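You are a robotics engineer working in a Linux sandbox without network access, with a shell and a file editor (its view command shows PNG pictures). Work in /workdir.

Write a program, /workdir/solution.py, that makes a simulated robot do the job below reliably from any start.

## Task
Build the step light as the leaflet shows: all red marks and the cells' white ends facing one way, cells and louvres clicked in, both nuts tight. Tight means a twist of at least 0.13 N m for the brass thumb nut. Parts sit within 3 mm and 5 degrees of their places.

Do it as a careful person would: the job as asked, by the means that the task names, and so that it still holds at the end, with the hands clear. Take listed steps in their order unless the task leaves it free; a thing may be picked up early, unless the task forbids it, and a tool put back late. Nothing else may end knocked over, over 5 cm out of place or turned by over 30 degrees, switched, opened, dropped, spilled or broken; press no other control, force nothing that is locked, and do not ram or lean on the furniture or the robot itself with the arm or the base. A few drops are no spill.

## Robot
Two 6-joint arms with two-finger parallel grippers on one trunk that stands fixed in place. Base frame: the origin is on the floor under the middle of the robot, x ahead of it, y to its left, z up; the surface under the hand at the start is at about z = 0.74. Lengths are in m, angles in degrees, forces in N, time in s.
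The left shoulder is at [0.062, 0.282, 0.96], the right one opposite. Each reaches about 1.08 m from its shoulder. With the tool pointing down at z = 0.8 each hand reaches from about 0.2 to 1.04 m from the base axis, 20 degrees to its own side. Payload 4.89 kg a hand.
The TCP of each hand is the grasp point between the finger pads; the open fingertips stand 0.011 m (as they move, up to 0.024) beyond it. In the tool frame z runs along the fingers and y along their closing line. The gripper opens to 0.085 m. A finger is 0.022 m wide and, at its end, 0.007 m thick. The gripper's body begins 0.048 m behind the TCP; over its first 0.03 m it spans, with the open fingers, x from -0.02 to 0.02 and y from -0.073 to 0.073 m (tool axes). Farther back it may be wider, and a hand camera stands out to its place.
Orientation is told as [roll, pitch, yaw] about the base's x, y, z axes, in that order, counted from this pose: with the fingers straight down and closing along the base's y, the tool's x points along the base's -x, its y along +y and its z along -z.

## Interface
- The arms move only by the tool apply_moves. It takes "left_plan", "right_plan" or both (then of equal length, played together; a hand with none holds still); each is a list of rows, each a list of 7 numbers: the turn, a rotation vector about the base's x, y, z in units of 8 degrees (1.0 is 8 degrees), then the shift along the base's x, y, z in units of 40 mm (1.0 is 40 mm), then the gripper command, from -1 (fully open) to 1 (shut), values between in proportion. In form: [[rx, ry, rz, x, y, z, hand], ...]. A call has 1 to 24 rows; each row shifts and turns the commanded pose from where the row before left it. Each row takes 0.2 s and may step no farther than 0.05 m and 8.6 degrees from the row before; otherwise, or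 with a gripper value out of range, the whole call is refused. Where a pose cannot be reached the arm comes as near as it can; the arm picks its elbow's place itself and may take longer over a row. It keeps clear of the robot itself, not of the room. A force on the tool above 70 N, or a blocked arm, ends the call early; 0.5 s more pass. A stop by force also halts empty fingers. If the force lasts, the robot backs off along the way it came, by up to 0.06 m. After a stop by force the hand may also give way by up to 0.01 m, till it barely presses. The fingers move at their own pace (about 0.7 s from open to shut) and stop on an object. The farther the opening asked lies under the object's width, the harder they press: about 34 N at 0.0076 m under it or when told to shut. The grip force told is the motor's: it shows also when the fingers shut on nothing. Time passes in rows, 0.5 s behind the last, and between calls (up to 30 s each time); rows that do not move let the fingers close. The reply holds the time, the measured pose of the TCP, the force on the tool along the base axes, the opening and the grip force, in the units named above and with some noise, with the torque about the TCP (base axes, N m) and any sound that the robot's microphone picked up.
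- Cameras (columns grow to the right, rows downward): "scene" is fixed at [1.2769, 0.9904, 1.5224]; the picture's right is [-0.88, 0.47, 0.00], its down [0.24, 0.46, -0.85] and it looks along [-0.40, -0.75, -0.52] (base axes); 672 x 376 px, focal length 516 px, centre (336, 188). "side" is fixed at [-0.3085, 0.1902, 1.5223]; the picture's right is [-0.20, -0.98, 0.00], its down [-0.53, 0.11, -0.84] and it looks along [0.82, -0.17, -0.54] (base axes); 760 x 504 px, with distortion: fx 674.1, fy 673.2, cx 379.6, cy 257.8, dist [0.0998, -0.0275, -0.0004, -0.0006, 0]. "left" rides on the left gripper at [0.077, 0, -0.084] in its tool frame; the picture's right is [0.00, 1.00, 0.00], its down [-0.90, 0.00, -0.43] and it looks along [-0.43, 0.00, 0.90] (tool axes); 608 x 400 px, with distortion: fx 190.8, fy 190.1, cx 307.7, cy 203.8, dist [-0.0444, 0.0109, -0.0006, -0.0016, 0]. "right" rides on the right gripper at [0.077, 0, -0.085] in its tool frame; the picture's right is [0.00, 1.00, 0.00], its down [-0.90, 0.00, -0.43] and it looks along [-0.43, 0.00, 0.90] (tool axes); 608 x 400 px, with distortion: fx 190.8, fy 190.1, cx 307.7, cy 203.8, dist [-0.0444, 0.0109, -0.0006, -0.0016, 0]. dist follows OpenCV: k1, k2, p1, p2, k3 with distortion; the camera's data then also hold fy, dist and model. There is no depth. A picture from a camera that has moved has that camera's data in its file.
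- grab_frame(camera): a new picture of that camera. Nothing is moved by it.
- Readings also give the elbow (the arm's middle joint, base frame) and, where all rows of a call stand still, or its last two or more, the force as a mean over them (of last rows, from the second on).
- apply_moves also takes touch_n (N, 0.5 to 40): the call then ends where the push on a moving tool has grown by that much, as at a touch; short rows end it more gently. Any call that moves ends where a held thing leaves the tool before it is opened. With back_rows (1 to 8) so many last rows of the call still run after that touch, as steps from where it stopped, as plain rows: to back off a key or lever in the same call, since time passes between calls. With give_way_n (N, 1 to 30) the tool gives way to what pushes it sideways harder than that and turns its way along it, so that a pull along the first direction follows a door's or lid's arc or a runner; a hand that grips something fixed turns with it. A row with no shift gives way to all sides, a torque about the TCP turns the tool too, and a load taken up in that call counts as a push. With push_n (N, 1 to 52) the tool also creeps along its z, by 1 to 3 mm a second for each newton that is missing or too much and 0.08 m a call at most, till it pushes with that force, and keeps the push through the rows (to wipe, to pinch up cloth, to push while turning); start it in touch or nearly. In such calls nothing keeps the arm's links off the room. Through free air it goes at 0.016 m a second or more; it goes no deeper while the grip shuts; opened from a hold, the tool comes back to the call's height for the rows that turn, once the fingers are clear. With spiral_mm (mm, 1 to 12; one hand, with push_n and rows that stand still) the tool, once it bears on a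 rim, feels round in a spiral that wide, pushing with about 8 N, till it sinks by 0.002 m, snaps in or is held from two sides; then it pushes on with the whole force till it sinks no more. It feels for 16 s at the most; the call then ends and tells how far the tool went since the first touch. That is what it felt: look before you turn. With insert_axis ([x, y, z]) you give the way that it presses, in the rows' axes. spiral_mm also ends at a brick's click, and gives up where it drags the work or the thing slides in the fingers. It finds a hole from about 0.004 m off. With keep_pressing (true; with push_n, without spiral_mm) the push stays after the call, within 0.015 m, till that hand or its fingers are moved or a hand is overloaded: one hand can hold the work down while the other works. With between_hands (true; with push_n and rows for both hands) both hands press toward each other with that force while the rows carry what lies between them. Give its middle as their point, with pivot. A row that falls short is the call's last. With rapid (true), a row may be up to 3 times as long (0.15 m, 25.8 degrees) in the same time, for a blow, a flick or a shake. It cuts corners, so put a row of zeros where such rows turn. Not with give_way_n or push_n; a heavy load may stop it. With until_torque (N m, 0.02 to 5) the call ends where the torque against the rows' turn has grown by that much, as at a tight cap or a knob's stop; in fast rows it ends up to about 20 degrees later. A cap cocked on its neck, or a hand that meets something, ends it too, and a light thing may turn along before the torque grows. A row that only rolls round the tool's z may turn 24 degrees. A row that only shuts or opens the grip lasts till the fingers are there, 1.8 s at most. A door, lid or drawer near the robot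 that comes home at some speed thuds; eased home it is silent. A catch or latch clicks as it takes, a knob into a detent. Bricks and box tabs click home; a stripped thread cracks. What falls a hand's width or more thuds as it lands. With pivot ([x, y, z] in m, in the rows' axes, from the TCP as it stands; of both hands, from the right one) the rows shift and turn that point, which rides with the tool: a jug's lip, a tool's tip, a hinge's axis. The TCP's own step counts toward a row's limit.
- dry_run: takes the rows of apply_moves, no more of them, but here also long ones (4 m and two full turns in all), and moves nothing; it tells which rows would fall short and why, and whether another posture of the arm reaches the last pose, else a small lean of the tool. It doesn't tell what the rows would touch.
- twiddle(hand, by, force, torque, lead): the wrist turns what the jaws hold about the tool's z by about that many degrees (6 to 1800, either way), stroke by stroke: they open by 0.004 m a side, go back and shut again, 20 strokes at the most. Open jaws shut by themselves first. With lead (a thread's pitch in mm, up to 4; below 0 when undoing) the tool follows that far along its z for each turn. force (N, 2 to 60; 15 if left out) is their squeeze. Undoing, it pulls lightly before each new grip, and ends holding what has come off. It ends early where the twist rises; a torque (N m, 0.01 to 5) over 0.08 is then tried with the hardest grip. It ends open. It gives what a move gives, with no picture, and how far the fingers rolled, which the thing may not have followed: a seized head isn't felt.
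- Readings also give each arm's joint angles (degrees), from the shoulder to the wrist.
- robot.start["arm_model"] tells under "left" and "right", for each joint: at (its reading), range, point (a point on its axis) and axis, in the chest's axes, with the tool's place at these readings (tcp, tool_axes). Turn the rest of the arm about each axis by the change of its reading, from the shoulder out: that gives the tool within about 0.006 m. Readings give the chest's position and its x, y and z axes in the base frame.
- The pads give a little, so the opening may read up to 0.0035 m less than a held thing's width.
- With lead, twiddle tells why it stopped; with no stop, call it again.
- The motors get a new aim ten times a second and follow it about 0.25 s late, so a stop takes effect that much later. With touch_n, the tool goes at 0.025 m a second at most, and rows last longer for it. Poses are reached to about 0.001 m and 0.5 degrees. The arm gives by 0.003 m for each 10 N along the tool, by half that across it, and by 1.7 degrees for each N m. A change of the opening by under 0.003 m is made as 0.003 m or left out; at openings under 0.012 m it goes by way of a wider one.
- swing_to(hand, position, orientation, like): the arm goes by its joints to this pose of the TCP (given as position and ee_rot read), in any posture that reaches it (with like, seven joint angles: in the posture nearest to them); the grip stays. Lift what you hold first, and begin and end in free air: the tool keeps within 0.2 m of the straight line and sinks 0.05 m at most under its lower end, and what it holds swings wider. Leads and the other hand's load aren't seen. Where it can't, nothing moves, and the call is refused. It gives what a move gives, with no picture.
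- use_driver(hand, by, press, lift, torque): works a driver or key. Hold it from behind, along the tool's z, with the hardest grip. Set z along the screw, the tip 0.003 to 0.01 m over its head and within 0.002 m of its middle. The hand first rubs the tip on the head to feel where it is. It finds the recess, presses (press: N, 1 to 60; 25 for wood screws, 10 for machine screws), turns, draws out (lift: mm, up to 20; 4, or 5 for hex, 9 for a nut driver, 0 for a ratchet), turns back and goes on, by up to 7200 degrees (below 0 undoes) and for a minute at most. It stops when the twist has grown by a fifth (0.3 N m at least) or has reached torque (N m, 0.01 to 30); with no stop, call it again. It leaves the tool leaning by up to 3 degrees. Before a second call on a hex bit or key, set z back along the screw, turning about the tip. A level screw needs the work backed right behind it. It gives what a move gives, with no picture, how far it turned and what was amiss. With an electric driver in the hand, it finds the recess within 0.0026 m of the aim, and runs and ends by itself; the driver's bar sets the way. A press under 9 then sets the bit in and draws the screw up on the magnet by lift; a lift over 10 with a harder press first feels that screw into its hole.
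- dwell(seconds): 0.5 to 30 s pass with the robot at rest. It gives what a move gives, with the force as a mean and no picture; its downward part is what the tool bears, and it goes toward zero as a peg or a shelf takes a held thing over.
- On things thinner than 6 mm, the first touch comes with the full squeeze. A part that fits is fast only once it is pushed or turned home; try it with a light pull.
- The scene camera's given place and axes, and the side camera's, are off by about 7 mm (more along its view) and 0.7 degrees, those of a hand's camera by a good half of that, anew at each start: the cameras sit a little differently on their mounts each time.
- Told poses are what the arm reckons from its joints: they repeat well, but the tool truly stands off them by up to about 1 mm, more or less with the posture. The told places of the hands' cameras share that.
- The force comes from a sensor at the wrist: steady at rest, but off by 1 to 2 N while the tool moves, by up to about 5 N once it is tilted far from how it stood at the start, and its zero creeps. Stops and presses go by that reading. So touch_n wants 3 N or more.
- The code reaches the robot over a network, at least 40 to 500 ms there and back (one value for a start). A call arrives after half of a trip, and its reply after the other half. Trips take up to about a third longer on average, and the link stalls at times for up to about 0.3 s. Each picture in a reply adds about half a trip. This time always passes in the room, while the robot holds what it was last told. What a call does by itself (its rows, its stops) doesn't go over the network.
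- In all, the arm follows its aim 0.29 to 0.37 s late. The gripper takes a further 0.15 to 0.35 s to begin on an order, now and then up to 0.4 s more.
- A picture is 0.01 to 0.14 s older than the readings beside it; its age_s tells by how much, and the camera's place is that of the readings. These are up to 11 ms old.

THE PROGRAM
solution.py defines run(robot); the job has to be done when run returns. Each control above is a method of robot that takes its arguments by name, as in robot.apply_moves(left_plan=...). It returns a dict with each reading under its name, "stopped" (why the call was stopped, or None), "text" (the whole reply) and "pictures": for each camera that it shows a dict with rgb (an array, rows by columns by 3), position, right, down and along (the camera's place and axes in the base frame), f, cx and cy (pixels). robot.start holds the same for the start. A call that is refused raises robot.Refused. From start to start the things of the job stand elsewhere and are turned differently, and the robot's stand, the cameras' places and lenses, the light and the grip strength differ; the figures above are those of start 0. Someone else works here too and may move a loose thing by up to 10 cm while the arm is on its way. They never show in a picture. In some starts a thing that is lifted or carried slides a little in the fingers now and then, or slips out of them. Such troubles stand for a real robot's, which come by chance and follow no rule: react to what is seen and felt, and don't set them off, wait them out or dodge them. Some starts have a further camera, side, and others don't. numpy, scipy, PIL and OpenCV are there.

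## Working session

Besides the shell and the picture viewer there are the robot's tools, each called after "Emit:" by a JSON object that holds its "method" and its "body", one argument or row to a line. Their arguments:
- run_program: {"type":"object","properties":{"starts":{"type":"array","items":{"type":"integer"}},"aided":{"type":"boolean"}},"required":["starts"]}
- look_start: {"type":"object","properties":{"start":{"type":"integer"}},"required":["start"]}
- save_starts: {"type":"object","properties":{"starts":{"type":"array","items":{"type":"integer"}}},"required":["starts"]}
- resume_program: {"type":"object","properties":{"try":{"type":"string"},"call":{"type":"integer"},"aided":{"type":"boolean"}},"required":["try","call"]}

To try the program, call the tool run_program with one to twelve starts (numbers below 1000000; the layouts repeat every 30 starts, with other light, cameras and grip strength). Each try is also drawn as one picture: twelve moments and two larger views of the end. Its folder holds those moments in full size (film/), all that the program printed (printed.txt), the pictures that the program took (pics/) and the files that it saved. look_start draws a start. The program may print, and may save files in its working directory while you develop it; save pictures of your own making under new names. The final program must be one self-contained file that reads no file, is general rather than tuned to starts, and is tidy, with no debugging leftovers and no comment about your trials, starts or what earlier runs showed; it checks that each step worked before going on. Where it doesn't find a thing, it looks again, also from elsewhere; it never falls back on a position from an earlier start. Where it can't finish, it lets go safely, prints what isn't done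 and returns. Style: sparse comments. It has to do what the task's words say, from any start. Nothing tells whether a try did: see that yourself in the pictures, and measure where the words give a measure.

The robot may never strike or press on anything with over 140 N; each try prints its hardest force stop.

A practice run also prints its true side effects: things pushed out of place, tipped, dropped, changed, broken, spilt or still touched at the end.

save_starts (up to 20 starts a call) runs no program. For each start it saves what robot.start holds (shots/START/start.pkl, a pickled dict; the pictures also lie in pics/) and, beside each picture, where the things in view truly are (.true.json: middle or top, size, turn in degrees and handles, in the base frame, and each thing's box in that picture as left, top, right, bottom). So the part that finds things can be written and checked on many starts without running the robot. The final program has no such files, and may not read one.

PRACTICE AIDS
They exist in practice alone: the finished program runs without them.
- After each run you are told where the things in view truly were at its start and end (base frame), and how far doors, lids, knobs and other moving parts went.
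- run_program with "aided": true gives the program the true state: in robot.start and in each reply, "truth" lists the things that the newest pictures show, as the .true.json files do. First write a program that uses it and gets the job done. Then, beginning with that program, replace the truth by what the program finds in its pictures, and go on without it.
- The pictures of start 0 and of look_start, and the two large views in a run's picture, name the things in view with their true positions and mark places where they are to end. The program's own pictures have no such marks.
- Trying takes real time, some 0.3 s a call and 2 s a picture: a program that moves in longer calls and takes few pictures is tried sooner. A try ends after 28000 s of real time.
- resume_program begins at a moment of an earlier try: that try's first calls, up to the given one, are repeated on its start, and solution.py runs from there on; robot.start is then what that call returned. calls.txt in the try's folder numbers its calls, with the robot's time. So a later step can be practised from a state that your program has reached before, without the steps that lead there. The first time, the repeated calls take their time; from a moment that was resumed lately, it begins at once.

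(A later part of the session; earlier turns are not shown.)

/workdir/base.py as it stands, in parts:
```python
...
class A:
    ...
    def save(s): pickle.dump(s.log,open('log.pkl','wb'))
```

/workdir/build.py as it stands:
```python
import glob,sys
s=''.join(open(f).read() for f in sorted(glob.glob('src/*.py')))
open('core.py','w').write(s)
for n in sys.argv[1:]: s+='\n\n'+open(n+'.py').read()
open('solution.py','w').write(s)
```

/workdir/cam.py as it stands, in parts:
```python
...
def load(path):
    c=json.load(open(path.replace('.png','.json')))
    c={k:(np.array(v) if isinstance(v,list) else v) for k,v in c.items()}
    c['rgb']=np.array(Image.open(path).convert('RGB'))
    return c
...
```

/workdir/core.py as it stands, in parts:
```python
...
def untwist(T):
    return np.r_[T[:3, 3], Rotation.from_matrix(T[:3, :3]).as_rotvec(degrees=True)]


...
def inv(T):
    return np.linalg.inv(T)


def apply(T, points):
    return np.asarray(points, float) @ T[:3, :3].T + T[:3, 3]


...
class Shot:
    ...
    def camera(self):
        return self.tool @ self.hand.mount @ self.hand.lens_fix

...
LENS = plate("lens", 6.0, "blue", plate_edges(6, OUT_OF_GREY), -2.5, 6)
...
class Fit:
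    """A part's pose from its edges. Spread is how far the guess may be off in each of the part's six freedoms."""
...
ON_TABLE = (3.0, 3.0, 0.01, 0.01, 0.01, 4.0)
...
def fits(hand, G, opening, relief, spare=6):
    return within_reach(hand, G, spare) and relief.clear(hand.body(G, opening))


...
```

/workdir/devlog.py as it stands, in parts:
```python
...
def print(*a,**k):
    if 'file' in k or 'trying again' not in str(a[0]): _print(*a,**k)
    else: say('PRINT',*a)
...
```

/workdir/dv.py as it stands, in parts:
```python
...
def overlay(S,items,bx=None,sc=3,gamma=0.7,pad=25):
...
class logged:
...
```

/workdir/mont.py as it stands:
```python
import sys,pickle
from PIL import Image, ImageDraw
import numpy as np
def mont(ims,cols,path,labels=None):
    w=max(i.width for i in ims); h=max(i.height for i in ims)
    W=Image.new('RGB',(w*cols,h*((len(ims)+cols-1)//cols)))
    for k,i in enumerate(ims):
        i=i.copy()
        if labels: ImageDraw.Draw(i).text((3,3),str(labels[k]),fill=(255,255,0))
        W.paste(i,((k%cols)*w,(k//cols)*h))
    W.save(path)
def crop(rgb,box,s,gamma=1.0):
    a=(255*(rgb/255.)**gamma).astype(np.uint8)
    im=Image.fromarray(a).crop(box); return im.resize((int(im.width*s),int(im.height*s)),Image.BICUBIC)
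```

```bash
cd /workdir; cat src/10_base.py src/20_arm.py src/30_shot.py src/70_plan.py; cat devlog.py; cat dv.py; cat tmp/ends3.py
```

```text
"""Builds the step light: cells, board, reflector, lens, cover, louvres and nuts.

Lengths are in mm and angles in degrees; poses are 4 x 4 matrices in the base frame.
A hand's frame has its origin at the TCP, z up along the fingers and the camera towards -x.
A part's frame has its origin in the middle of its underside and x towards its red mark.
"""
import copy
import functools
import itertools
import re

import cv2
import numpy as np
from scipy.spatial.transform import Rotation

TABLE = 740.0
HEADROOM = 72.0
WIDE_OPEN = 85.3
NUT_TORQUE = 0.18
THREAD = 5.6
FLIP = np.diag([-1.0, 1.0, -1.0])


class Trouble(Exception):
    """A step did not work."""


def pose(x=0.0, y=0.0, z=0.0, yaw=0.0, pitch=0.0, roll=0.0):
    T = np.eye(4)
    T[:3, :3] = Rotation.from_euler("xyz", [roll, pitch, yaw], degrees=True).as_matrix()
    T[:3, 3] = x, y, z
    return T


def twist(v):
    """The pose of a shift v[:3] and a rotation vector v[3:]."""
    T = np.tile(np.eye(4), v.shape[:-1] + (1, 1))
    T[..., :3, :3] = Rotation.from_rotvec(v[..., 3:], degrees=True).as_matrix()
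    T[..., :3, 3] = v[..., :3]
    return T


def untwist(T):
    return np.r_[T[:3, 3], Rotation.from_matrix(T[:3, :3]).as_rotvec(degrees=True)]


def frame(axes, origin):
    u, _, v = np.linalg.svd(np.array(axes, float).T)
    T = np.eye(4)
    T[:3, :3], T[:3, 3] = u @ v, origin
    return T


def inv(T):
    return np.linalg.inv(T)


def apply(T, points):
    return np.asarray(points, float) @ T[:3, :3].T + T[:3, 3]


def shifted(T, x=0.0, y=0.0, z=0.0):
    T = T.copy()
    T[:3, 3] += x, y, z
    return T


def wrap(angle):
    return (angle + 180.0) % 360.0 - 180.0


def lean_and_yaw(T):
    """Splits an orientation into a level rotation vector and the yaw that precedes it."""
    axis = np.cross([0.0, 0.0, 1.0], T[:3, 2])
    size = np.linalg.norm(axis)
    lean = axis / max(size, 1e-12) * np.degrees(np.arctan2(size, T[2, 2]))
    R = Rotation.from_rotvec(-lean, degrees=True).as_matrix() @ T[:3, :3]
    return lean, np.degrees(np.arctan2(R[1, 0], R[0, 0]))


def yaw_of(T):
    return lean_and_yaw(T)[1]


def tilt_of(T):
    return np.linalg.norm(lean_and_yaw(T)[0])


def levelled(T, z):
    return pose(*T[:2, 3], z, yaw_of(T))


def apart(A, B):
    return np.linalg.norm(A[:2, 3] - B[:2, 3])


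def box(x0, x1, y0, y1, z0, z1):
    return np.array([sorted((x0, x1)), sorted((y0, y1)), sorted((z0, z1))], float).T


def fingertip(opening):
    """How far the fingertips stand beyond the TCP."""
    return np.interp(opening, [0, 17, 34, 51, 60, 68, 77, 85.3], [24, 24.3, 23.1, 20.8, 18.9, 16.7, 13.9, 10.8])


def gripper_boxes(opening):
    tip, half = -fingertip(opening), opening / 2
    boxes = [box(-22, 22, -73, 73, 48, 78)]
    for s in (-1, 1):
        boxes += [box(-11, 11, s * half, s * (half + 7.5), tip, tip + 14),
                  box(-11, 11, s * half, s * (half + 14), tip + 14, tip + 38),
                  box(-20, 20, s * min(half, 12 + half / 2), s * (half + 28), tip + 38, 50)]
    return boxes


def circle(radius, z, count=8):
    angles = np.arange(count) * 2 * np.pi / count
    return np.c_[radius * np.cos(angles), radius * np.sin(angles), np.full(count, z)]


BOWL = np.vstack([circle(65, -15), circle(35, -55)])
COLLAR = circle(105, -15, 12)


def corners(b):
    return np.array(list(itertools.product(*b.T)))


def marks(b, spacing):
    return [np.linspace(low, high, 1 + int(np.ceil((high - low) / spacing))) for low, high in b.T]


def lattice(b, spacing):
    return np.array(list(itertools.product(*marks(b, spacing))))


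def diced(b, spacing):
    xs, ys, _ = marks(b, spacing)
    return [box(*x, *y, *b[:, 2]) for x in zip(xs, xs[1:]) for y in zip(ys, ys[1:])]


@functools.lru_cache(maxsize=None)
def hull(opening):
    """Points that fill the gripper, its camera and the wrist."""
    behind = [box(-98, -20, -20, 20, 66, 110), box(-42, 42, -42, 42, 78, 200)]
    return np.vstack([lattice(b, 12) for b in gripper_boxes(opening)] + [lattice(b, 20) for b in behind])


class Hand:
    """One arm: its reach, its moves and its camera."""

    SHOULDER_Z, UPPER_ARM, FOREARM, OFFSET, WRIST, TOOL = 960.0, 425.0, 392.0, 134.0, 100.0, 242.0
    STRETCH, ROLL_LIMIT = 812.0, 171.0

    def __init__(self, robot, name):
        self.robot, self.name = robot, name
        self.side = 1 if name == "left" else -1
        start = robot.start
        model = start["arm_model"][name]
        chest = frame(start["chest axes"], 1000 * np.array(start["chest position"]))
        self.shoulder = np.r_[apply(chest, 1000 * np.array(model["point"][0]))[:2], self.SHOULDER_Z]
        self.home = pose(340, 470 * self.side, 1100)
        self.clicks = self.balks = 0
        self.note(start)
        self.aim = chest @ frame(FLIP @ model["tool_axes"], np.zeros(3))
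        self.aim[:3, 3] = self.at[:3, 3]
        self.mount = inv(self.aim) @ camera_pose(start["pictures"][name])
        self.lens_fix = np.eye(4)
        self.calibrated = False
        self.asked = WIDE_OPEN
        self.load = self.grip = None

    def note(self, reply):
        roll, pitch, yaw = reply[self.name + "_ee_rot"]
        self.at = pose(*1000 * np.array(reply[self.name + "_position"]), yaw, pitch, roll)
        self.opening = 1000 * reply[self.name + "_gripper_width"]
        return self.listen(reply)

    def listen(self, reply):
        """Counts the parts that click in, less those that pop out."""
        heard = " ".join(re.findall("heard:.*", reply["text"]))
        self.clicks += bool(re.search("snap|click", heard)) - ("pop" in heard)
        return reply

    def inward(self, T):
        """The level direction from a pose to the shoulder."""
        way = (self.shoulder - T[:3, 3]) * [1, 1, 0]
        return way / np.linalg.norm(way)

    def wrist_joints(self, T):
        """The arm's heading, the way from the wrist's first joint to its second, and the forearm's end."""
        wrist = T[:3, 3] + self.TOOL * T[:3, 2] - self.shoulder
        radius = max(np.hypot(*wrist[:2]), self.OFFSET)
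        heading = np.arctan2(wrist[1], wrist[0]) + self.side * np.arcsin(self.OFFSET / radius)
        normal = np.array([-np.sin(heading), np.cos(heading), 0.0])
        outward = np.cross(normal, T[:3, 2])
        outward /= np.linalg.norm(outward)
        first = wrist - self.WRIST * outward
        return heading, outward, first - normal * (first @ normal)

    def posture(self, T):
        """For a pose: how far the arm is stretched, the wrist's roll, and the arm's heading."""
        heading, outward, end = self.wrist_joints(T)
        roll = np.arctan2(-outward @ T[:3, 1], outward @ T[:3, 0])
        return np.linalg.norm(end), np.degrees(roll), np.degrees(heading)

    def reaches(self, T, spare=0.0):
        stretch, roll, _ = self.posture(T)
        return 170 < stretch < self.STRETCH - spare and abs(roll) < self.ROLL_LIMIT - spare and (T[2, 2] > 0.8 or not self.cramped(T))

    def cramped(self, T):
        """Whether a steep lean brings the hand against the forearm, or the wrist down to the table."""
        heading, _, end = self.wrist_joints(T)
        fold = self.side * (np.sin(heading) * T[0, 2] - np.cos(heading) * T[1, 2])
        return fold > 0.72 or self.SHOULDER_Z + end[2] < TABLE + 105

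    def links(self, T):
        """The middles of the wrist's two joints, of the forearm's end, and of points on to the elbow."""
        heading, outward, end = self.wrist_joints(T)
        stretch = np.linalg.norm(end)
        bend = np.arccos(min(1, (self.UPPER_ARM ** 2 + stretch ** 2 - self.FOREARM ** 2) / (2 * self.UPPER_ARM * stretch)))
        rise = np.arcsin(end[2] / stretch) + bend
        elbow = self.UPPER_ARM * np.array([np.cos(rise) * np.cos(heading), np.cos(rise) * np.sin(heading), np.sin(rise)])
        wrist = T[:3, 3] + self.TOOL * T[:3, 2]
        return np.vstack([wrist, wrist - self.WRIST * outward, self.shoulder + np.linspace(end, elbow, 5)])

    def body(self, T, opening):
        """Points of the hand and round the wrist and forearm, for a pose within reach."""
        middles = self.links(T)
        return np.vstack([apply(T, hull(round(opening))), (middles[:, None] + BOWL).reshape(-1, 3), middles[2] + COLLAR])

    def line(self, start, goal, step=36.0, turn=7.5):
        """Poses along a straight line; the yaw goes the way that the wrist allows."""
        ends = []
        for T in (start, goal):
            lean, yaw = lean_and_yaw(T)
            _, roll, heading = self.posture(T)
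            ends.append(np.r_[T[:3, 3], lean @ pose(yaw=yaw)[:3, :3], heading + roll + wrap(yaw - heading - roll)])
        change = ends[1] - ends[0]
        angle = np.hypot(np.linalg.norm(change[3:6]), change[6])
        rows = int(np.ceil(max(np.linalg.norm(change[:3]) / step, angle / turn, 1e-6)))
        pace = np.ones(1) if rows == 1 else np.r_[0.5, np.ones(rows - 1), 0.5]
        between = ends[0] + np.outer(np.cumsum(pace) / pace.sum(), change)
        return [pose(*v[:3], yaw=v[6]) @ twist(np.r_[0, 0, 0, v[3:6]]) for v in between]

    def follow(self, poses, **options):
        """Plays the poses as rows; returns why it was stopped, if it was."""
        grip = float(np.clip(1 - 2 * self.asked / WIDE_OPEN, -1, 1))
        for first in range(0, len(poses), 24):
            chain = [self.aim] + poses[first:first + 24]
            rows = []
            for A, B in zip(chain, chain[1:]):
                turn = Rotation.from_matrix(B[:3, :3] @ A[:3, :3].T).as_rotvec(degrees=True)
                rows.append([*map(float, turn / 8), *map(float, (B[:3, 3] - A[:3, 3]) / 40), grip])
            reply = self.note(self.robot.apply_moves(**{self.name + "_plan": rows}, **options))
            self.aim = chain[-1]
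            if reply["stopped"] or "out of reach" in reply["text"]:
                self.aim = self.at.copy()
                if self.load and "left the tool" in reply["text"]:
                    raise Trouble(f"the {self.load.kind.name} has slipped out of the fingers")
                return reply["stopped"] or "out of reach"
        return None

    def glide(self, poses):
        """Moves through free air and comes to rest."""
        stop = self.follow(poses + poses[-1:] * 2)
        self.aim = self.at.copy()
        self.balks = self.balks + 1 if stop else 0
        if stop:
            raise Trouble(f"the {self.name} hand was stopped: {stop}")

    def feel(self, goal, force, step, first=()):
        """Moves towards the goal until it pushes with the force; returns whether it came to that."""
        start = first[-1] if first else self.aim
        return bool(self.follow([*first, *self.line(start, goal, step, 2.0)], touch_n=force))

    def feel_round(self, force):
        """Searches for the hole on a small spiral, then pushes with the force."""
        self.aim = self.at.copy()
        self.follow([self.aim] * 2, push_n=force, spiral_mm=2.0)
        self.aim = self.at.copy()

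    def ease(self):
        """Takes the push off."""
        self.follow([self.at.copy()] * 2)

    def set_fingers(self, opening):
        self.asked = opening
        self.follow([self.aim] * 2)

    def holding(self):
        return -5 < self.opening - self.grip.width < 2.5

    def take(self, thing, T):
        """Notes that the fingers have shut on a thing that lay at T; they centre it and square it."""
        seen = inv(self.at) @ T
        lean, yaw = lean_and_yaw(seen)
        thing.in_hand = pose(seen[0, 3], 0, seen[2, 3], pitch=lean[1]) @ pose(yaw=90 * round(yaw / 90))
        self.load = thing

    def raised(self, T):
        """The pose, lifted until hand and load pass over the parts on the table."""
        low = apply(T, np.vstack([hull(round(min(self.opening, self.asked))), self.load_points()]))[:, 2].min()
        return shifted(T, z=max(0, TABLE + HEADROOM - low))

    def load_points(self):
        return apply(self.load.in_hand, lattice(self.load.kind.boxes[0], 25)) if self.load else np.zeros((0, 3))

    def drawn_in(self, T, limit=220):
        """The pose, drawn towards the shoulder until it is within reach."""
        for by in range(0, limit, 5):
            U = shifted(T, *by * self.inward(T))
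            if self.reaches(U, 3):
                return U
        return None

    def trim(self, goal):
        """Lines the hand's axis up with the goal. Steps come in whole mm, so the rest is made on a slant."""
        rise = 14
        for _ in range(3):
            miss = untwist(inv(self.at) @ goal)
            if np.hypot(*miss[:2]) < 0.25 and abs(miss[3:]).max() < 0.33:
                return
            turned = self.at @ twist(np.r_[0, 0, 0, np.round(2 * miss[3:]) / 2])
            x, y = (inv(turned) @ goal)[:2, 3]
            lean = twist(np.r_[0, 0, 0, np.round(2 * np.degrees([y - round(y), round(x) - x]) / rise) / 2, 0])
            above = turned @ pose(round(x), round(y), rise)
            below = above @ lean @ pose(z=-rise)
            self.aim = self.at.copy()
            self.glide(self.line(self.aim, turned) + [above, above @ lean, below, below @ inv(lean)])

    def twiddle(self, **options):
        reply = self.note(self.robot.twiddle(hand=self.name, **options))
        self.aim, self.asked = self.at.copy(), self.opening
        return reply

    def look(self):
        return Shot(self.listen(self.robot.grab_frame(camera=self.name))["pictures"][self.name], self)


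PLAN_FOCAL, PLAN_HALF = 190.0, 380


def camera_pose(picture):
    return frame([picture["right"], picture["down"], picture["along"]], 1000 * np.array(picture["position"]))


def blocked(eye, points, solids, slack=1.0):
    """Which of the points lie behind one of the solids, each a pose and its boxes."""
    hidden = np.zeros(len(points), bool)
    for T, boxes in solids:
        back = inv(T)
        start = apply(back, eye)
        rays = (apply(back, points) - start).astype(np.float32)
        stop = 1 - slack / np.linalg.norm(rays, axis=1)
        slope = 1 / np.where(rays == 0, np.float32(1e-9), rays).T
        for low, high in boxes:
            a = (low - start).astype(np.float32)[:, None] * slope
            b = (high - start).astype(np.float32)[:, None] * slope
            enter, leave = np.minimum(a, b).max(0), np.maximum(a, b).min(0)
            hidden |= (enter < leave) & (enter < stop) & (leave > 0)
    return hidden


def grown(boxes, by):
    return [b + np.outer([-1, 1], by) for b in boxes]


class Shot:
    """A picture of a hand's camera, with its colours taken relative to the table's wood."""

    def __init__(self, picture, hand):
        self.hand, self.opening = hand, hand.opening
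        self.tool = camera_pose(picture) @ inv(hand.mount)
        self.tool[:3, 3] = hand.at[:3, 3]
        self.focal = np.array([picture["f"], picture.get("fy", picture["f"])])
        self.centre = np.array([picture["cx"], picture["cy"]]) - 0.5
        self.dist = picture.get("dist", np.zeros(5))
        rgb = picture["rgb"].astype(np.float32)
        logs = np.log(cv2.GaussianBlur(rgb, (0, 0), 0.7) + 5)
< truncated lines 381-490 >
... it is."""
    return [(abs(pitch) + abs(shift) / 3, hold_of(grip, pitch, shift, yaw))
            for pitch, shift, yaw in itertools.product(range(-lean, lean + 1, 5), grip.shifts, grip.yaws)]


def within_reach(hand, G, spare=6):
    return hand.reaches(G, spare) and hand.reaches(shifted(G, z=HEADROOM), spare)


def fits(hand, G, opening, relief, spare=6):
    return within_reach(hand, G, spare) and relief.clear(hand.body(G, opening))


def unrolled(kind, T):
    """In the frame of a rolled part, a frame that is up to 20 degrees nearer level and as low as its low edge."""
    middle = pose(z=kind.size[2] / 2)
    S = middle @ pose(roll=-np.clip(np.degrees(np.arctan2(T[2, 1], T[2, 2])), -20, 20)) @ inv(middle)
    return S @ pose(z=apply(inv(S), corners(kind.boxes[0]))[:, 2].min())


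def ways_to_take(hand, thing, T, grip, relief, loosely=False):
    """The ways to take a part that lies at T. Taken loosely, it is only fit to be laid down elsewhere."""
    found, away = [], apart(hand.aim, hand.home) < 20
    for U, (cost, hold) in itertools.product(thing.kind.turns(T), holds(grip, STEEPEST if loosely else grip.lean)):
        for extra, hold in [(0, hold)] + ([(4, unrolled(thing.kind, U) @ hold)] if loosely and abs(U[2, 1]) > 0.1 else []):
            G = U @ hold
            if not within_reach(hand, G) or any(apart(G, M) < 12 and abs(G[:3, 1] @ M[:3, 1]) > 0.99 for M in thing.misses):
                continue
            beneath = relief.depth(hand.body(G, grip.width))
            for opening in (grip.width + 16, grip.width + 7):
                beside = relief.depth(hand.body(G, opening)) + fingertip(grip.width) - fingertip(opening)
                lift = max(0, beside + 1.2, beneath + 1.2)
                if lift < grip.leeway:
                    stretch, roll, _ = hand.posture(G)
                    extra += abs(roll) / 40 + max(0, stretch - 770) / 15 + 4 * away + 2 * lift + grip.width + 16 - opening
                    found.append(Way(cost + extra, hand, grip, opening, U, shifted(hold, z=lift if beneath > beside + 1 else 0)))
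                    break
    return found


def best_way(ways, goal, relief):
    """The easiest of the ways by which the part can also be put at the goal."""
    ways = sorted(ways, key=lambda way: way.cost + abs(way.hand.posture(goal @ way.hold)[1]) / 40)
    return next((way for way in ways if fits(way.hand, goal @ way.hold, way.grip.width + 10, relief, 12)), None)


def meeting(giver, taker, relief):
    """Where two hands lean towards each other to pass a long part over: their poses, and the part's other side up."""
    thing = giver.load
    lean = (180 - TAKER_PITCH + lean_and_yaw(thing.in_hand)[0][1]) / 2
    shift = -thing.in_hand[0, 3]
    for x, y in itertools.product((600, 520, 680), (0, -80, 80)):
        G = pose(x, y, 960, -90 * giver.side, -lean)
        P = G @ thing.in_hand @ pose(z=thing.kind.size[2], roll=180)
        H = P @ hold_of(thing.kind.part.grips[0], TAKER_PITCH, shift - np.copysign(60, shift), 0 if P[2, 0] > 0 else 180)
        if all(fits(hand, T @ pose(z=back), WIDE_OPEN, relief) for hand, T in ((giver, G), (taker, H)) for back in (0, 70)):
            return G, H, P
    raise Trouble("there is no room to turn a part over")


def pressing_pose(hand, start, end, relief):
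    """A pose in which the shut fingers' tip touches the start, and from which it can go on to the end."""
    axis = np.cross([0, 0, 1], hand.inward(pose(*start)))
    facing = np.degrees(np.arctan2(*-hand.inward(pose(*start))[1::-1]))
    for lean, turn in itertools.product(range(0, 50, 5), (0, 90, -90, 160, -160, 135, -135)):
        G = twist(np.r_[0, 0, 0, lean * axis]) @ pose(yaw=facing + turn)
        tip = apply(G, corners(box(-11, 11, -7, 7, -24, -24)))
        lowest = tip[tip[:, 2] < tip[:, 2].min() + 1.5]
        G[:3, 3] = start - np.r_[lowest[:, :2].mean(0), lowest[:, 2].min()]
        if all(fits(hand, shifted(G, *k * (end - start) + [0, 0, 2]), 0, relief, 3) for k in np.linspace(0, 1, 4)):
            return G
    return None


def nudges():
    """Offsets for the tries at a slot: first where it is seen, then also round about."""
    for k in itertools.count():
        yield pose(*pose(yaw=137.5 * k)[:2, 0] * (0.7 if k > 1 and k % 4 else 0))
import pickle,types,traceback,time as _time
np.set_printoptions(suppress=True,linewidth=250,precision=2)
def brief(T): return np.round(np.r_[T[:3,3],yaw_of(T),lean_and_yaw(T)[0][:2]],2)
SPY=[None]
def say(*a):
    if SPY[0]: SPY[0].say(*a)
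class Spy:
    """Development proxy: logs calls and keeps pictures."""
    def __init__(s,robot):
        s.r=robot; s.start=robot.start; s.Refused=robot.Refused; s.n=0; s.f=open('trace.txt','w'); s.shots=[]; s.truth=robot.start.get('truth'); s.inject=None; SPY[0]=s
    def say(s,*a):
        print(f'[{s.n}]',*a,file=s.f,flush=True)
    def __getattr__(s,name):
        def call(**k):
            s.n+=1
            cut=None
            if s.inject is not None and name=='apply_moves':
                key='left_plan' if 'left_plan' in k else 'right_plan'; cut,g=s.inject; s.inject=None
                k[key]=[r[:6]+[g if i>=cut else r[6]] for i,r in enumerate(k[key][:cut+3])]
                s.say('INJECT at row',cut)
            r=getattr(s.r,name)(**k)
            if cut is not None: r=dict(r,stopped='injected',text=r['text']+'\nleft the tool (injected)')
            if r.get('truth') is not None: s.truth=r['truth']
            if name!='grab_frame':
                h=k.get('hand') or ('left' if 'left_plan' in k else 'right')
                o={a:b for a,b in k.items() if not a.endswith('plan')}
                rows=len(k.get(h+'_plan',[]))
                extra=[l[:260] for l in r['text'].split('\n') if l.strip() and not l.startswith(('clock','left_','right_','chest','left joints','right joints','stops so far'))]
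                g=lambda key:r.get(h+'_'+key)
                s.say('   ',name[:5],h[0],rows,o or '',f"t={r.get('clock')}",np.round(1000*np.array(g('position')),1),g('ee_rot'),'F',g('mean force') or g('ft_force'),'M',g('torque'),'w',round(1000*g('gripper_width'),1),g('gripper_force'),' | '.join(extra).replace('the force on the tool changed by as much as was asked; the commanded pose now lies on the row','TOUCH').split("TOUCH's")[0])
            else: s.say('    frame',k['camera'],'#',len(s.shots),*re.findall('heard.*',r['text']))
            return r
        return call
def look(self):
    r=self.listen(self.robot.grab_frame(camera=self.name))['pictures'][self.name]
    load=self.load and (self.load.kind.name+tag(self.load.kind),self.load.in_hand.copy())
    pic=dict(r); pic['rgb']=cv2.imencode('.jpg',r['rgb'],[cv2.IMWRITE_JPEG_QUALITY,97,cv2.IMWRITE_JPEG_SAMPLING_FACTOR,cv2.IMWRITE_JPEG_SAMPLING_FACTOR_444])[1]
    self.robot.shots.append(dict(hand=self.name,pic=pic,opening=self.opening,mount=self.mount,fix=self.lens_fix.copy(),load=load,call=self.robot.n,aim=self.aim.copy(),at=self.at.copy(),truth=self.robot.truth))
    s=Shot(r,self); s.index=len(self.robot.shots)-1
    return s
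Hand.look=look
FITS=[]; QUIET=[]
_fit=Fit.__init__
def fit_init(self,kind,guess,shots,spread,solids=(),sweep=None):
    _fit(self,kind,guess,shots,spread,solids,sweep)
    ids=[getattr(s,'index',None) for s in shots]
    FITS.append(dict(kind=kind.name+tag(kind),guess=guess,shots=ids,spread=spread,solids=list(solids),sweep=sweep,pose=self.pose,support=self.support))
    if spread[0]!=4.0 and not QUIET: say('  fit',len(FITS)-1,kind.name+tag(kind),ids,brief(self.pose),'d',untwist(inv(guess)@self.pose),'sup %.2f n %d'%(self.support,self.count),'err',self.error[[0,1,5]])
Fit.__init__=fit_init
def tag(k): return '' if k is k.part else '*%d'%(k.part.aspects.index(k) if k in k.part.aspects else 9)
_print=print
def print(*a,**k):
    if 'file' in k or 'trying again' not in str(a[0]): _print(*a,**k)
    else: say('PRINT',*a)
def _show(a):
    if isinstance(a,Hand): return a.name
    if isinstance(a,Thing): return a.kind.name+tag(a.kind)+str(brief(a.pose))
    if isinstance(a,Slot): return f'{a.kind.name}@{a.pose[0,3]:.0f}'
    if isinstance(a,Kind): return a.name
    if isinstance(a,Way): return f'{a.hand.name} cost {a.cost:.1f} hold {brief(a.hold)}'
    if isinstance(a,np.ndarray) and a.shape==(4,4): return str(brief(a))
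    if isinstance(a,list): return ' '.join(_show(b) for b in a if isinstance(b,Thing))
    return '' if callable(a) else str(a)[:40]
def _wrap(name):
    f=getattr(Builder,name)
    def g(self,*a,**k):
        say(name.upper(),*map(_show,a),k or "")
        if name=='find_again': QUIET.append(1)
        try: r=f(self,*a,**k)
        except Trouble as t:
            say('TROUBLE in',name,t); raise
        except Exception:
            say(traceback.format_exc()); raise
        finally: QUIET.clear()
        if name=='lower': say(' lower ->',r,untwist(inv(a[1])@a[0].at))
        elif name=='find_again': say(' found',_show(a[0]))
        elif name=='tune': say(' tuned',a[0].calibrated,untwist(a[0].lens_fix),*map(_show,a[1]))
        elif r is not None: say(' ',name,'->',_show(r))
        return r
    setattr(Builder,name,g)
for _n in ('build','finish','fill','tip','turn_over','put_back','pick','relay','slide','set_down','find_again','lower','tighten','tune','discover','check_neighbours'): _wrap(_n)
_trim=Hand.trim
def trim(self,goal):
    _trim(self,goal); say(' trimmed',untwist(inv(self.at)@goal))
Hand.trim=trim
_share=share
def share(m,p,s,T):
    r=_share(m,p,s,T)
    if T.ndim==2 and not QUIET: say(' shows',m,'%.2f'%r)
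    return r
_askew=search_askew
def search_askew(k,s,*a):
    r=_askew(k,s,*a); say(' askew',[x.index for x in s],*['%.2f %s'%(f[0],brief(f[1])) for f in r[:1]]); return r
_seated=Table.seated
def seated(t,a,b):
    r=_seated(t,a,b); say(' seated',r); return r
Table.seated=seated
_np=Table.note_play
def note_play(t,s):
    _np(t,s); say(' play',untwist(t.play)[[0,1,5]])
Table.note_play=note_play
_register=Table.register
def register(t,s):
    r=_register(t,s); say(' doubt %.2f'%r); return r
Table.register=register
def spied(job):
    def run(robot):
        s=Spy(robot)
        try: job(s)
        except Exception:
            say(traceback.format_exc()); print(traceback.format_exc()[-600:])
        finally:
            import resource; say('MAXRSS',resource.getrusage(0).ru_maxrss//1024,'cpu',round(_time.process_time()))
            pickle.dump(s.shots,open('log.pkl','wb')); pickle.dump(FITS,open('fits.pkl','wb'))
    return run
import json,glob,pickle,types,numpy as np,cv2
import core
from core import *
from PIL import Image, ImageDraw
from mont import mont,crop
KIND={'housing':'housing','board':'board','reflector':'reflector','lens':'lens','cover':'cover','cell':'cell','nut':'nut','louvre':'louvre','leaflet':'leaflet'}
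def truth(s):
    T={}
    for f in sorted(glob.glob(f'shots/{s%30}/pics/*.true.json')):
        for t in json.load(open(f))['things']:
            k=KIND.get(t['name'].split()[-1],t['name'])
            T[(k,tuple(t['centre']))]=(k,pose(t['centre'][0]*1e3,t['centre'][1]*1e3,t['foot_top_z'][0]*1e3,t['yaw']))
    return list(T.values())
def shot(l,hands):
    h=hands.setdefault(l['hand'],types.SimpleNamespace(name=l['hand'],mount=l['mount'],lens_fix=np.eye(4),load=None))
    h.at=camera_pose(l['pic'])@inv(l['mount']); h.opening=l['opening']; h.load=l.get('load')
    s=Shot(l['pic'],h); s.raw=l['pic']['rgb']; return s
def survey_shots(s):
    H={}; return [shot(l,H) for l in pickle.load(open(f'runs/007_start{s}/log.pkl','rb'))]
KINDS={k.name:k for k in (HOUSING,COVER,BOARD,REFLECTOR,LENS,CELL,LOUVRE,NUT,LEAFLET)}; KINDS["rim"]=HOUSING
KINDS.update({k.name+'*%d'%i:a for k in list(KINDS.values()) for i,a in enumerate(k.aspects) if i}); KINDS.update({k.name+'*9':k.back for k in (BOARD,)})
def overlay(S,items,bx=None,sc=3,gamma=0.7,pad=25):
    pts=[]
    for kind,T in items:
        if kind.edges:
            r=kind.edges(apply(inv(T),S.camera[:3,3])); P=apply(T,r[:,:3]); P=P[S.sees(P)]
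        else: P=apply(T,np.vstack([p for m,p in kind.looks]))
        pts.append(S.project(P))
    pts=np.vstack(pts) if pts else np.zeros((0,2))
    if bx is None: bx=(*np.maximum(pts.min(0)-pad,0).astype(int),*np.minimum(pts.max(0)+pad,[608,400]).astype(int))
    im=crop(S.raw,tuple(int(v) for v in bx),sc,gamma); d=ImageDraw.Draw(im)
    for u,v in (pts+0.5-bx[:2])*sc: d.ellipse([u-.7,v-.7,u+.7,v+.7],fill=(0,255,255))
    return im
def hands_of(s):
    r=types.SimpleNamespace(start=pickle.load(open(f'shots/{s}/start.pkl','rb')))
    return {n:Hand(r,n) for n in('left','right')}
def close_ups():
    H=hands_of(0); S=[]
    for l in pickle.load(open('runs/004_start0/log.pkl','rb')):
        H[l['hand']].note(l['read']); s=Shot(l['pic'],H[l['hand']]); s.raw=l['pic']['rgb']; S.append(s)
    return S
def brief(T): return np.round(np.r_[T[:3,3],yaw_of(T),lean_and_yaw(T)[0][:2]],2)
np.set_printoptions(suppress=True,linewidth=200,precision=2)
class logged:
    def __init__(s,run):
        s.L=pickle.load(open((glob.glob(f'runs/{run}/log.pkl')+glob.glob(f'runs/*{run}*/log.pkl'))[0],'rb')); s.C={}
    def __len__(s): return len(s.L)
    def __getitem__(s,i):
        if isinstance(i,slice): return [s[k] for k in range(len(s.L))[i]]
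        if i not in s.C:
            if len(s.C)>24: s.C.pop(next(iter(s.C)))
            l=s.L[i]; pic=dict(l['pic']); pic['rgb']=cv2.imdecode(pic['rgb'],1)
            load=l['load'] and types.SimpleNamespace(kind=KINDS[l['load'][0]],in_hand=l['load'][1])
            h=types.SimpleNamespace(name=l['hand'],mount=l['mount'],lens_fix=l['fix'],load=load,opening=l['opening'],at=l['at'])
            x=s.C[i]=Shot(pic,h); x.raw=pic['rgb']; x.info=l; x.load=load; x.index=i
        return s.C[i]
def resid(kind,T,shots,key,solids=(),width=2.0):
    """mean outward offset in mm, grouped by key(point,outward)"""
    out={}
    for s in shots:
        rows=kind.edges(apply(inv(T),s.camera[:3,3])); rows=rows[s.sees(apply(T,rows[:,:3]),[(T,kind.boxes[1:]),*solids])]
        v=EdgeView(kind,T,s,solids,5)
        if not v.count: continue
        off,w=v.match(width)
        for r,o,ww,n,p in zip(rows,off,w,v.normal,v.pixels):
            k=key(r)
            if k is None: continue
            name,d=k; sc=(s.project(apply(T,[r[:3]+0.1*np.array(d)]))[0]-p)@n/0.1
            if abs(sc)>0.3: out.setdefault(name,[]).append((o/sc,ww))
    return {k:(round(float(np.median(np.array(v)[:,0])),2),round(float(np.std(np.array(v)[:,0])),2),round(float(np.mean(np.array(v)[:,1])),1),len(v)) for k,v in sorted(out.items())}
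import sys; sys.path.insert(0,'.')
import dv,pickle
from core import *
dv.KINDS['nut*9']=UPTURNED_NUT
for run,ids in (('033_start24',(12,13,15,16,18,19,51,54)),('034_start24',(13,15,16,18))):
    S=dv.logged(run); F=pickle.load(open(f'runs/{run}/fits.pkl','rb'))
    for i in ids:
        f=F[i]; sh=[S[j] for j in f['shots']]
        print(run,i,f['kind'],f['shots'],'was %.2f now %.2f'%(f['support'],Fit(dv.KINDS[f['kind']],f['guess'],sh,f['spread'],f['solids'],f['sweep']).support))
```

```bash
cd /workdir; grep -n "FILL\|seated\|lower ->\|TROUBLE in fill\|PRINT" runs/035_start159/trace.txt | sed -n 1,80p | cut -c1-200; echo; grep -n "FILL\|seated\|lower ->\|PRINT" runs/035_start162/trace.txt | cut -c1-200
```

```text
65:[39] FILL cell@-57 
94:[57]  lower -> True [-0.01 -0.58  0.6   0.2  -0.3  -0.42]
99:[60]  seated True
100:[60] FILL cell@0 
131:[80]  lower -> True [ 1.27 -0.29  1.7   0.    0.3  -0.04]
136:[83]  seated True
137:[83] FILL cell@57 
166:[101]  lower -> True [ 0.21 -0.04  1.9  -0.4   0.3  -0.07]
171:[104]  seated True
172:[104] FILL board@0 
204:[125]  lower -> True [ 0.07  0.22  0.41  0.22  0.21 -0.06]
210:[129]  seated True
213:[129] FILL reflector@0 
243:[148]  lower -> True [ 0.08  0.28  2.65 -0.02  0.41 -0.15]
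249:[152]  seated True
254:[152] FILL lens@0 
295:[178]  lower -> True [ 0.12 -0.02  0.92 -0.18 -0.17  0.07]
301:[182]  seated False
302:[182] TROUBLE in fill the lens is not seen in its place
303:[182] PRINT the lens is not seen in its place; trying again
311:[186] FILL lens@0 
339:[200] TROUBLE in fill the fingers did not get the lens
340:[200] PRINT the fingers did not get the lens; trying again
342:[201] FILL lens@0 
371:[215] TROUBLE in fill the fingers did not get the lens
372:[215] PRINT the fingers did not get the lens; trying again
374:[216] FILL lens@0 
402:[230] TROUBLE in fill the fingers did not get the lens
403:[230] PRINT the fingers did not get the lens; trying again
405:[231] FILL lens@0 
433:[245] TROUBLE in fill the fingers did not get the lens
434:[245] PRINT the fingers did not get the lens; trying again
436:[246] FILL lens@0 
465:[260] TROUBLE in fill the fingers did not get the lens
466:[260] PRINT the fingers did not get the lens; trying again
468:[261] FILL lens@0 
509:[284]  lower -> True [-0.04  0.45  1.17 -0.3   0.1  -0.05]
515:[288]  seated False
516:[288] TROUBLE in fill the lens is not seen in its place
517:[288] PRINT the lens is not seen in its place; trying again
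525:[292] FILL lens@0 
567:[314]  lower -> True [ 0.87  0.35  0.73  0.09 -0.31 -0.02]
573:[318]  seated False
574:[318] TROUBLE in fill the lens is not seen in its place
575:[318] PRINT the lens is not seen in its place; trying again
583:[322] FILL lens@0 
622:[341] TROUBLE in fill the lens has slipped out of the fingers
623:[341] PRINT the lens has slipped out of the fingers; trying again
625:[342] FILL lens@0 
659:[359] TROUBLE in fill the lens lies otherwise than expected
660:[359] PRINT the lens lies otherwise than expected; trying again
661:[359] FILL lens@0 
669:[361] TROUBLE in fill the lens lies otherwise than expected
670:[361] PRINT the lens lies otherwise than expected; trying again
671:[361] FILL lens@0 
678:[361] TROUBLE in fill the lens cannot be brought within reach
679:[361] PRINT the lens cannot be brought within reach; trying again
680:[361] FILL lens@0 
714:[378] TROUBLE in fill the lens lies otherwise than expected
715:[378] PRINT the lens lies otherwise than expected; trying again
716:[378] FILL lens@0 
724:[380] TROUBLE in fill the lens lies otherwise than expected

67:[41] FILL cell@-57 
95:[58]  lower -> True [ 0.14  0.42  0.89 -0.2   0.01 -0.08]
100:[61]  seated True
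101:[61] FILL cell@0 
132:[81]  lower -> True [-0.44  0.79  0.2  -0.1  -0.5  -0.22]
137:[84]  seated True
138:[84] FILL cell@57 
169:[104]  lower -> True [ 0.32  0.19 -0.4  -0.    0.2   0.06]
174:[107]  seated True
175:[107] FILL board@0 
201:[122]  lower -> True [-0.36  0.84  0.01  0.22  0.03 -0.04]
207:[126]  seated True
210:[126] FILL reflector@0 
239:[144]  lower -> True [ 0.2   0.44  2.01 -0.01  0.03 -0.08]
245:[148]  seated True
250:[148] FILL lens@0 
279:[166]  lower -> True [-0.32 -0.55  1.53  0.09  0.14 -0.03]
285:[170]  seated False
287:[170] PRINT the lens is not seen in its place; trying again
295:[174] FILL lens@0 
334:[195]  lower -> True [ 0.5   0.33  1.43 -0.04  0.08 -0.03]
340:[199]  seated False
342:[199] PRINT the lens is not seen in its place; trying again
350:[203] FILL lens@0 
378:[217] PRINT the fingers did not get the lens; trying again
380:[218] FILL lens@0 
408:[232] PRINT the fingers did not get the lens; trying again
410:[233] FILL lens@0 
438:[247] PRINT the fingers did not get the lens; trying again
440:[248] FILL lens@0 
468:[262] PRINT the fingers did not get the lens; trying again
470:[263] FILL lens@0 
498:[277] PRINT the fingers did not get the lens; trying again
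500:[278] FILL lens@0 
542:[302]  lower -> True [ 0.28  0.08  0.88  0.18 -0.22 -0.18]
548:[306]  seated True
553:[306] FILL cover@0 
580:[322]  lower -> True [ 0.2   0.21  0.41 -0.09 -0.13  0.06]
586:[326]  seated True
590:[326] FILL louvre@-54 
621:[346]  lower -> True [ 0.58  0.66 -0.71 -0.4   0.3   0.21]
626:[349]  seated True
627:[349] FILL louvre@-18 
655:[366]  lower -> True [-0.19  0.3  -0.4   0.29 -0.2  -0.05]
660:[369]  seated True
661:[369] FILL louvre@18 
689:[386]  lower -> False [ 0.58  0.63  3.3  -0.1   0.2   0.13]
711:[401]  lower -> True [ 0.62 -0.25 -0.6   0.4  -0.1  -0.11]
716:[404]  seated True
717:[404] FILL louvre@54 
728:[409] PRINT the louvre is no longer under the hand; trying again
730:[410] FILL louvre@54 
775:[435]  lower -> True [-0.04 -0.31 -0.1  -0.09 -0.    0.15]
780:[438]  seated True
781:[438] FILL nut@-101 
809:[455]  lower -> True [ 0.27 -0.65  5.79  0.1  -0.2   0.11]
825:[467]  seated True
826:[467] FILL nut@101 
854:[484]  lower -> True [ 0.23 -0.02  5.4   0.2   0.3   0.13]
870:[496]  seated True
```

```bash
cd /workdir; for d in runs/025_* runs/026_* runs/027_* runs/035_*; do [ -f $d/trace.txt ] && awk -v d=$d '/fit .* (lens|board|reflector|cover) /{l=$0} /lower ->/{g=$0} / seated /{ if (l ~ / lens /) print d, substr(l,index(l," d ")), $NF; l=""}' $d/trace.txt; done | cut -c1-170
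```

```text
runs/025_start106  d [-0.24 -0.06  0.97 -0.    0.42  0.16] sup 0.97 n 148 err [0.09 0.04 0.04] True
runs/025_start107  d [ 0.4  -0.32  0.43  0.   -0.01  0.29] sup 0.97 n 148 err [0.09 0.05 0.05] True
runs/025_start108  d [-0.23 -0.07  0.82 -0.   -0.25  0.11] sup 1.00 n 148 err [0.08 0.04 0.04] True
runs/025_start109  d [ 0.24 -0.23  1.02  0.    0.61 -0.07] sup 0.99 n 144 err [0.09 0.04 0.04] True
runs/025_start110  d [ 0.7   0.2   0.4  -0.    0.24 -0.22] sup 1.00 n 144 err [0.08 0.04 0.04] True
runs/025_start111  d [-0.18  0.2   0.23  0.    0.13 -0.14] sup 1.00 n 144 err [0.09 0.04 0.04] True
runs/025_start112  d [-0.39 -0.47  0.07 -0.    0.14 -0.21] sup 0.99 n 148 err [0.09 0.04 0.04] True
runs/025_start113  d [ 0.07  0.29  0.09  0.   -0.16  0.2 ] sup 1.00 n 144 err [0.09 0.04 0.04] True
runs/025_start114  d [-0.02 -0.15  0.7   0.    0.54  0.06] sup 0.95 n 144 err [0.09 0.05 0.05] True
runs/025_start115  d [ 0.26  0.17  1.34 -0.    0.69 -0.15] sup 0.97 n 148 err [0.09 0.04 0.05] True
runs/026_start116  d [ 0.23 -0.47  0.5   0.   -0.63 -0.32] sup 1.00 n 144 err [0.09 0.04 0.04] True
runs/026_start117  d [-0.03 -0.23  0.55 -0.   -0.34  0.42] sup 1.00 n 145 err [0.1  0.04 0.04] True
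runs/026_start118  d [-0.26  0.14  0.11  0.    0.05  0.24] sup 0.97 n 144 err [0.09 0.04 0.05] True
runs/026_start119  d [ 0.03 -0.05  1.17  0.    0.78  0.03] sup 0.97 n 144 err [0.09 0.05 0.05] True
runs/026_start120  d [ 0.42 -0.18  0.81  0.   -0.36  0.02] sup 1.00 n 148 err [0.09 0.04 0.04] True
runs/026_start121  d [ 0.54  0.06  1.13  0.    0.58 -0.03] sup 0.96 n 148 err [0.09 0.05 0.05] True
runs/026_start122  d [ 0.13  0.21  0.92  0.   -0.53 -0.04] sup 1.00 n 144 err [0.08 0.04 0.04] True
runs/026_start123  d [ 0.14  0.38  0.23  0.    0.19 -0.08] sup 1.00 n 144 err [0.09 0.04 0.04] True
runs/026_start124  d [-0.85 -0.47  0.92 -0.   -0.46  0.02] sup 1.00 n 148 err [0.09 0.04 0.04] True
runs/026_start125  d [-0.01  0.1   1.42  0.    0.12 -0.11] sup 1.00 n 132 err [0.09 0.04 0.04] True
runs/027_start126  d [-0.47  0.26  1.49  0.    0.44 -0.08] sup 0.97 n 148 err [0.09 0.05 0.05] True
runs/027_start127  d [-0.09  0.15  1.41 -0.   -0.49  0.02] sup 1.00 n 148 err [0.09 0.04 0.04] True
runs/027_start128  d [ 0.13  0.11  1.26  0.   -0.44 -0.09] sup 1.00 n 148 err [0.09 0.04 0.04] True
runs/027_start129  d [ 0.46 -0.27  1.54  0.    0.6  -0.18] sup 0.97 n 148 err [0.09 0.04 0.05] True
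runs/027_start130  d [-0.43  0.12  0.72  0.   -0.22 -0.06] sup 0.97 n 148 err [0.09 0.04 0.04] True
runs/027_start131  d [ 0.1   0.23  1.46 -0.   -0.39 -0.05] sup 0.99 n 132 err [0.1  0.05 0.04] True
runs/027_start132  d [ 0.51  0.08  0.28  0.   -0.15  0.17] sup 1.00 n 144 err [0.08 0.04 0.04] True
runs/027_start133  d [-0.23  0.22 -0.01  0.    0.14  0.14] sup 1.00 n 144 err [0.09 0.04 0.04] True
runs/027_start134  d [ 1.24 -0.01  1.38  0.    0.52 -0.09] sup 0.98 n 148 err [0.1  0.04 0.05] True
runs/027_start135  d [-0.15 -0.3   0.64  0.    0.5  -0.11] sup 0.98 n 144 err [0.09 0.04 0.04] True
runs/035_start156  d [-0.    0.21  1.22 -0.    0.39  0.16] sup 0.97 n 148 err [0.09 0.04 0.04] True
runs/035_start157  d [ 0.14  0.05  1.13 -0.   -0.86 -0.02] sup 0.99 n 144 err [0.08 0.04 0.04] True
runs/035_start158  d [-0.48 -0.05  1.09  0.    0.23 -0.03] sup 1.00 n 134 err [0.1  0.05 0.04] True
runs/035_start159  d [ 0.35 -0.01  3.6   0.   -0.46  0.01] sup 0.96 n 126 err [0.1  0.05 0.05] False
runs/035_start159  d [ 0.48  0.62  3.54  0.   -0.6   0.04] sup 0.99 n 126 err [0.11 0.05 0.05] False
runs/035_start159  d [ 0.31 -0.22  3.57  0.   -0.79  0.02] sup 0.95 n 126 err [0.1  0.05 0.05] False
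runs/035_start160  d [-0.44  0.22  0.87 -0.   -0.35 -0.01] sup 1.00 n 148 err [0.09 0.04 0.04] True
runs/035_start161  d [-0.16  0.46 -0.26  0.   -0.1  -0.03] sup 1.00 n 140 err [0.1  0.04 0.04] True
runs/035_start162  d [0.19 0.36 2.16 0.   0.63 0.03] sup 1.00 n 128 err [0.1  0.06 0.05] False
runs/035_start162  d [-0.08 -0.36  2.43  0.    0.48 -0.09] sup 1.00 n 128 err [0.1  0.06 0.05] False
runs/035_start162  d [-0.1  -1.39  2.28  0.    0.33 -0.04] sup 1.00 n 128 err [0.1  0.05 0.05] True
runs/035_start163  d [-0.   -0.33 -0.01  0.    0.01  0.02] sup 1.00 n 144 err [0.09 0.04 0.04] True
runs/035_start164  d [-0.19  0.09  0.39  0.    0.19 -0.31] sup 1.00 n 144 err [0.09 0.04 0.04] True
runs/035_start165  d [0.06 0.05 0.03 0.   0.31 0.05] sup 1.00 n 144 err [0.09 0.04 0.04] True
```

```bash
cd /workdir; cat > tmp/s1.py <<'E'
import sys; sys.path.insert(0,'.')
import dv,pickle,re
from core import *
from mont import mont
ims=[]
for run in ('035_start159','035_start162','035_start160'):
    S=dv.logged(run); F=pickle.load(open(f'runs/{run}/fits.pkl','rb'))
    f=next(f for f in F if f['kind']=='lens' and tuple(f['spread'])==(3,3,3,0.01,3,4))
    sh=[S[j] for j in f['shots']]
    print(run,f['shots'],'eye',apply(inv(f['guess']),sh[0].camera[:3,3]).round(1),'tool',untwist(inv(f['guess'])@sh[0].tool).round(1))
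    fit=Fit(LENS,f['guess'],sh,f['spread'],f['solids'],f['sweep'])
    print(' err',fit.error.round(2),untwist(inv(f['guess'])@fit.pose).round(2))
    lv=Fit(LENS,f['guess'],sh,ON_TABLE,f['solids'],f['sweep'])
    print(' level support',round(lv.support,2),untwist(inv(f['guess'])@lv.pose).round(2))
    ims.append(dv.overlay(sh[0],[(LENS,lv.pose)],sc=3))
mont(ims,'tmp/a.png',3) if False else None
from PIL import Image
W=sum(i.width for i in ims); H=max(i.height for i in ims); o=Image.new('RGB',(W,H)); x=0
for i in ims: o.paste(i,(x,0)); x+=i.width
o.save('tmp/a.png'); print(o.size)
E
python3 build.py >/dev/null; python3 tmp/s1.py
```

```text
035_start159 [48] eye [-74.3  -0.7 147. ] tool [ 0.2  0.3 56.2 -0.1  0.   0. ]
 err [0.1  0.05 0.96 0.01 0.44 0.06] [ 0.38 -0.03  3.55 -0.   -0.1   0.02]
 level support 0.93 [0.15 0.02 0.   0.   0.   0.02]
035_start162 [47] eye [ 73.8  -5.  146.6] tool [ -0.3  -0.1  55.8  -0.2   0.2 180. ]
 err [0.11 0.06 0.96 0.01 0.39 0.05] [0.24 0.35 2.03 0.   0.69 0.05]
 level support 0.99 [0.29 0.43 0.   0.   0.   0.01]
035_start160 [51] eye [ 77.3   4.  142.8] tool [  0.4  -0.2  56.5  -0.2  -0.3 180. ]
 err [0.09 0.04 0.41 0.01 0.22 0.04] [-0.46  0.21  0.85 -0.   -0.35 -0.01]
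 level support 1.0 [-0.43  0.19  0.   -0.   -0.   -0.02]
(960, 771)
```

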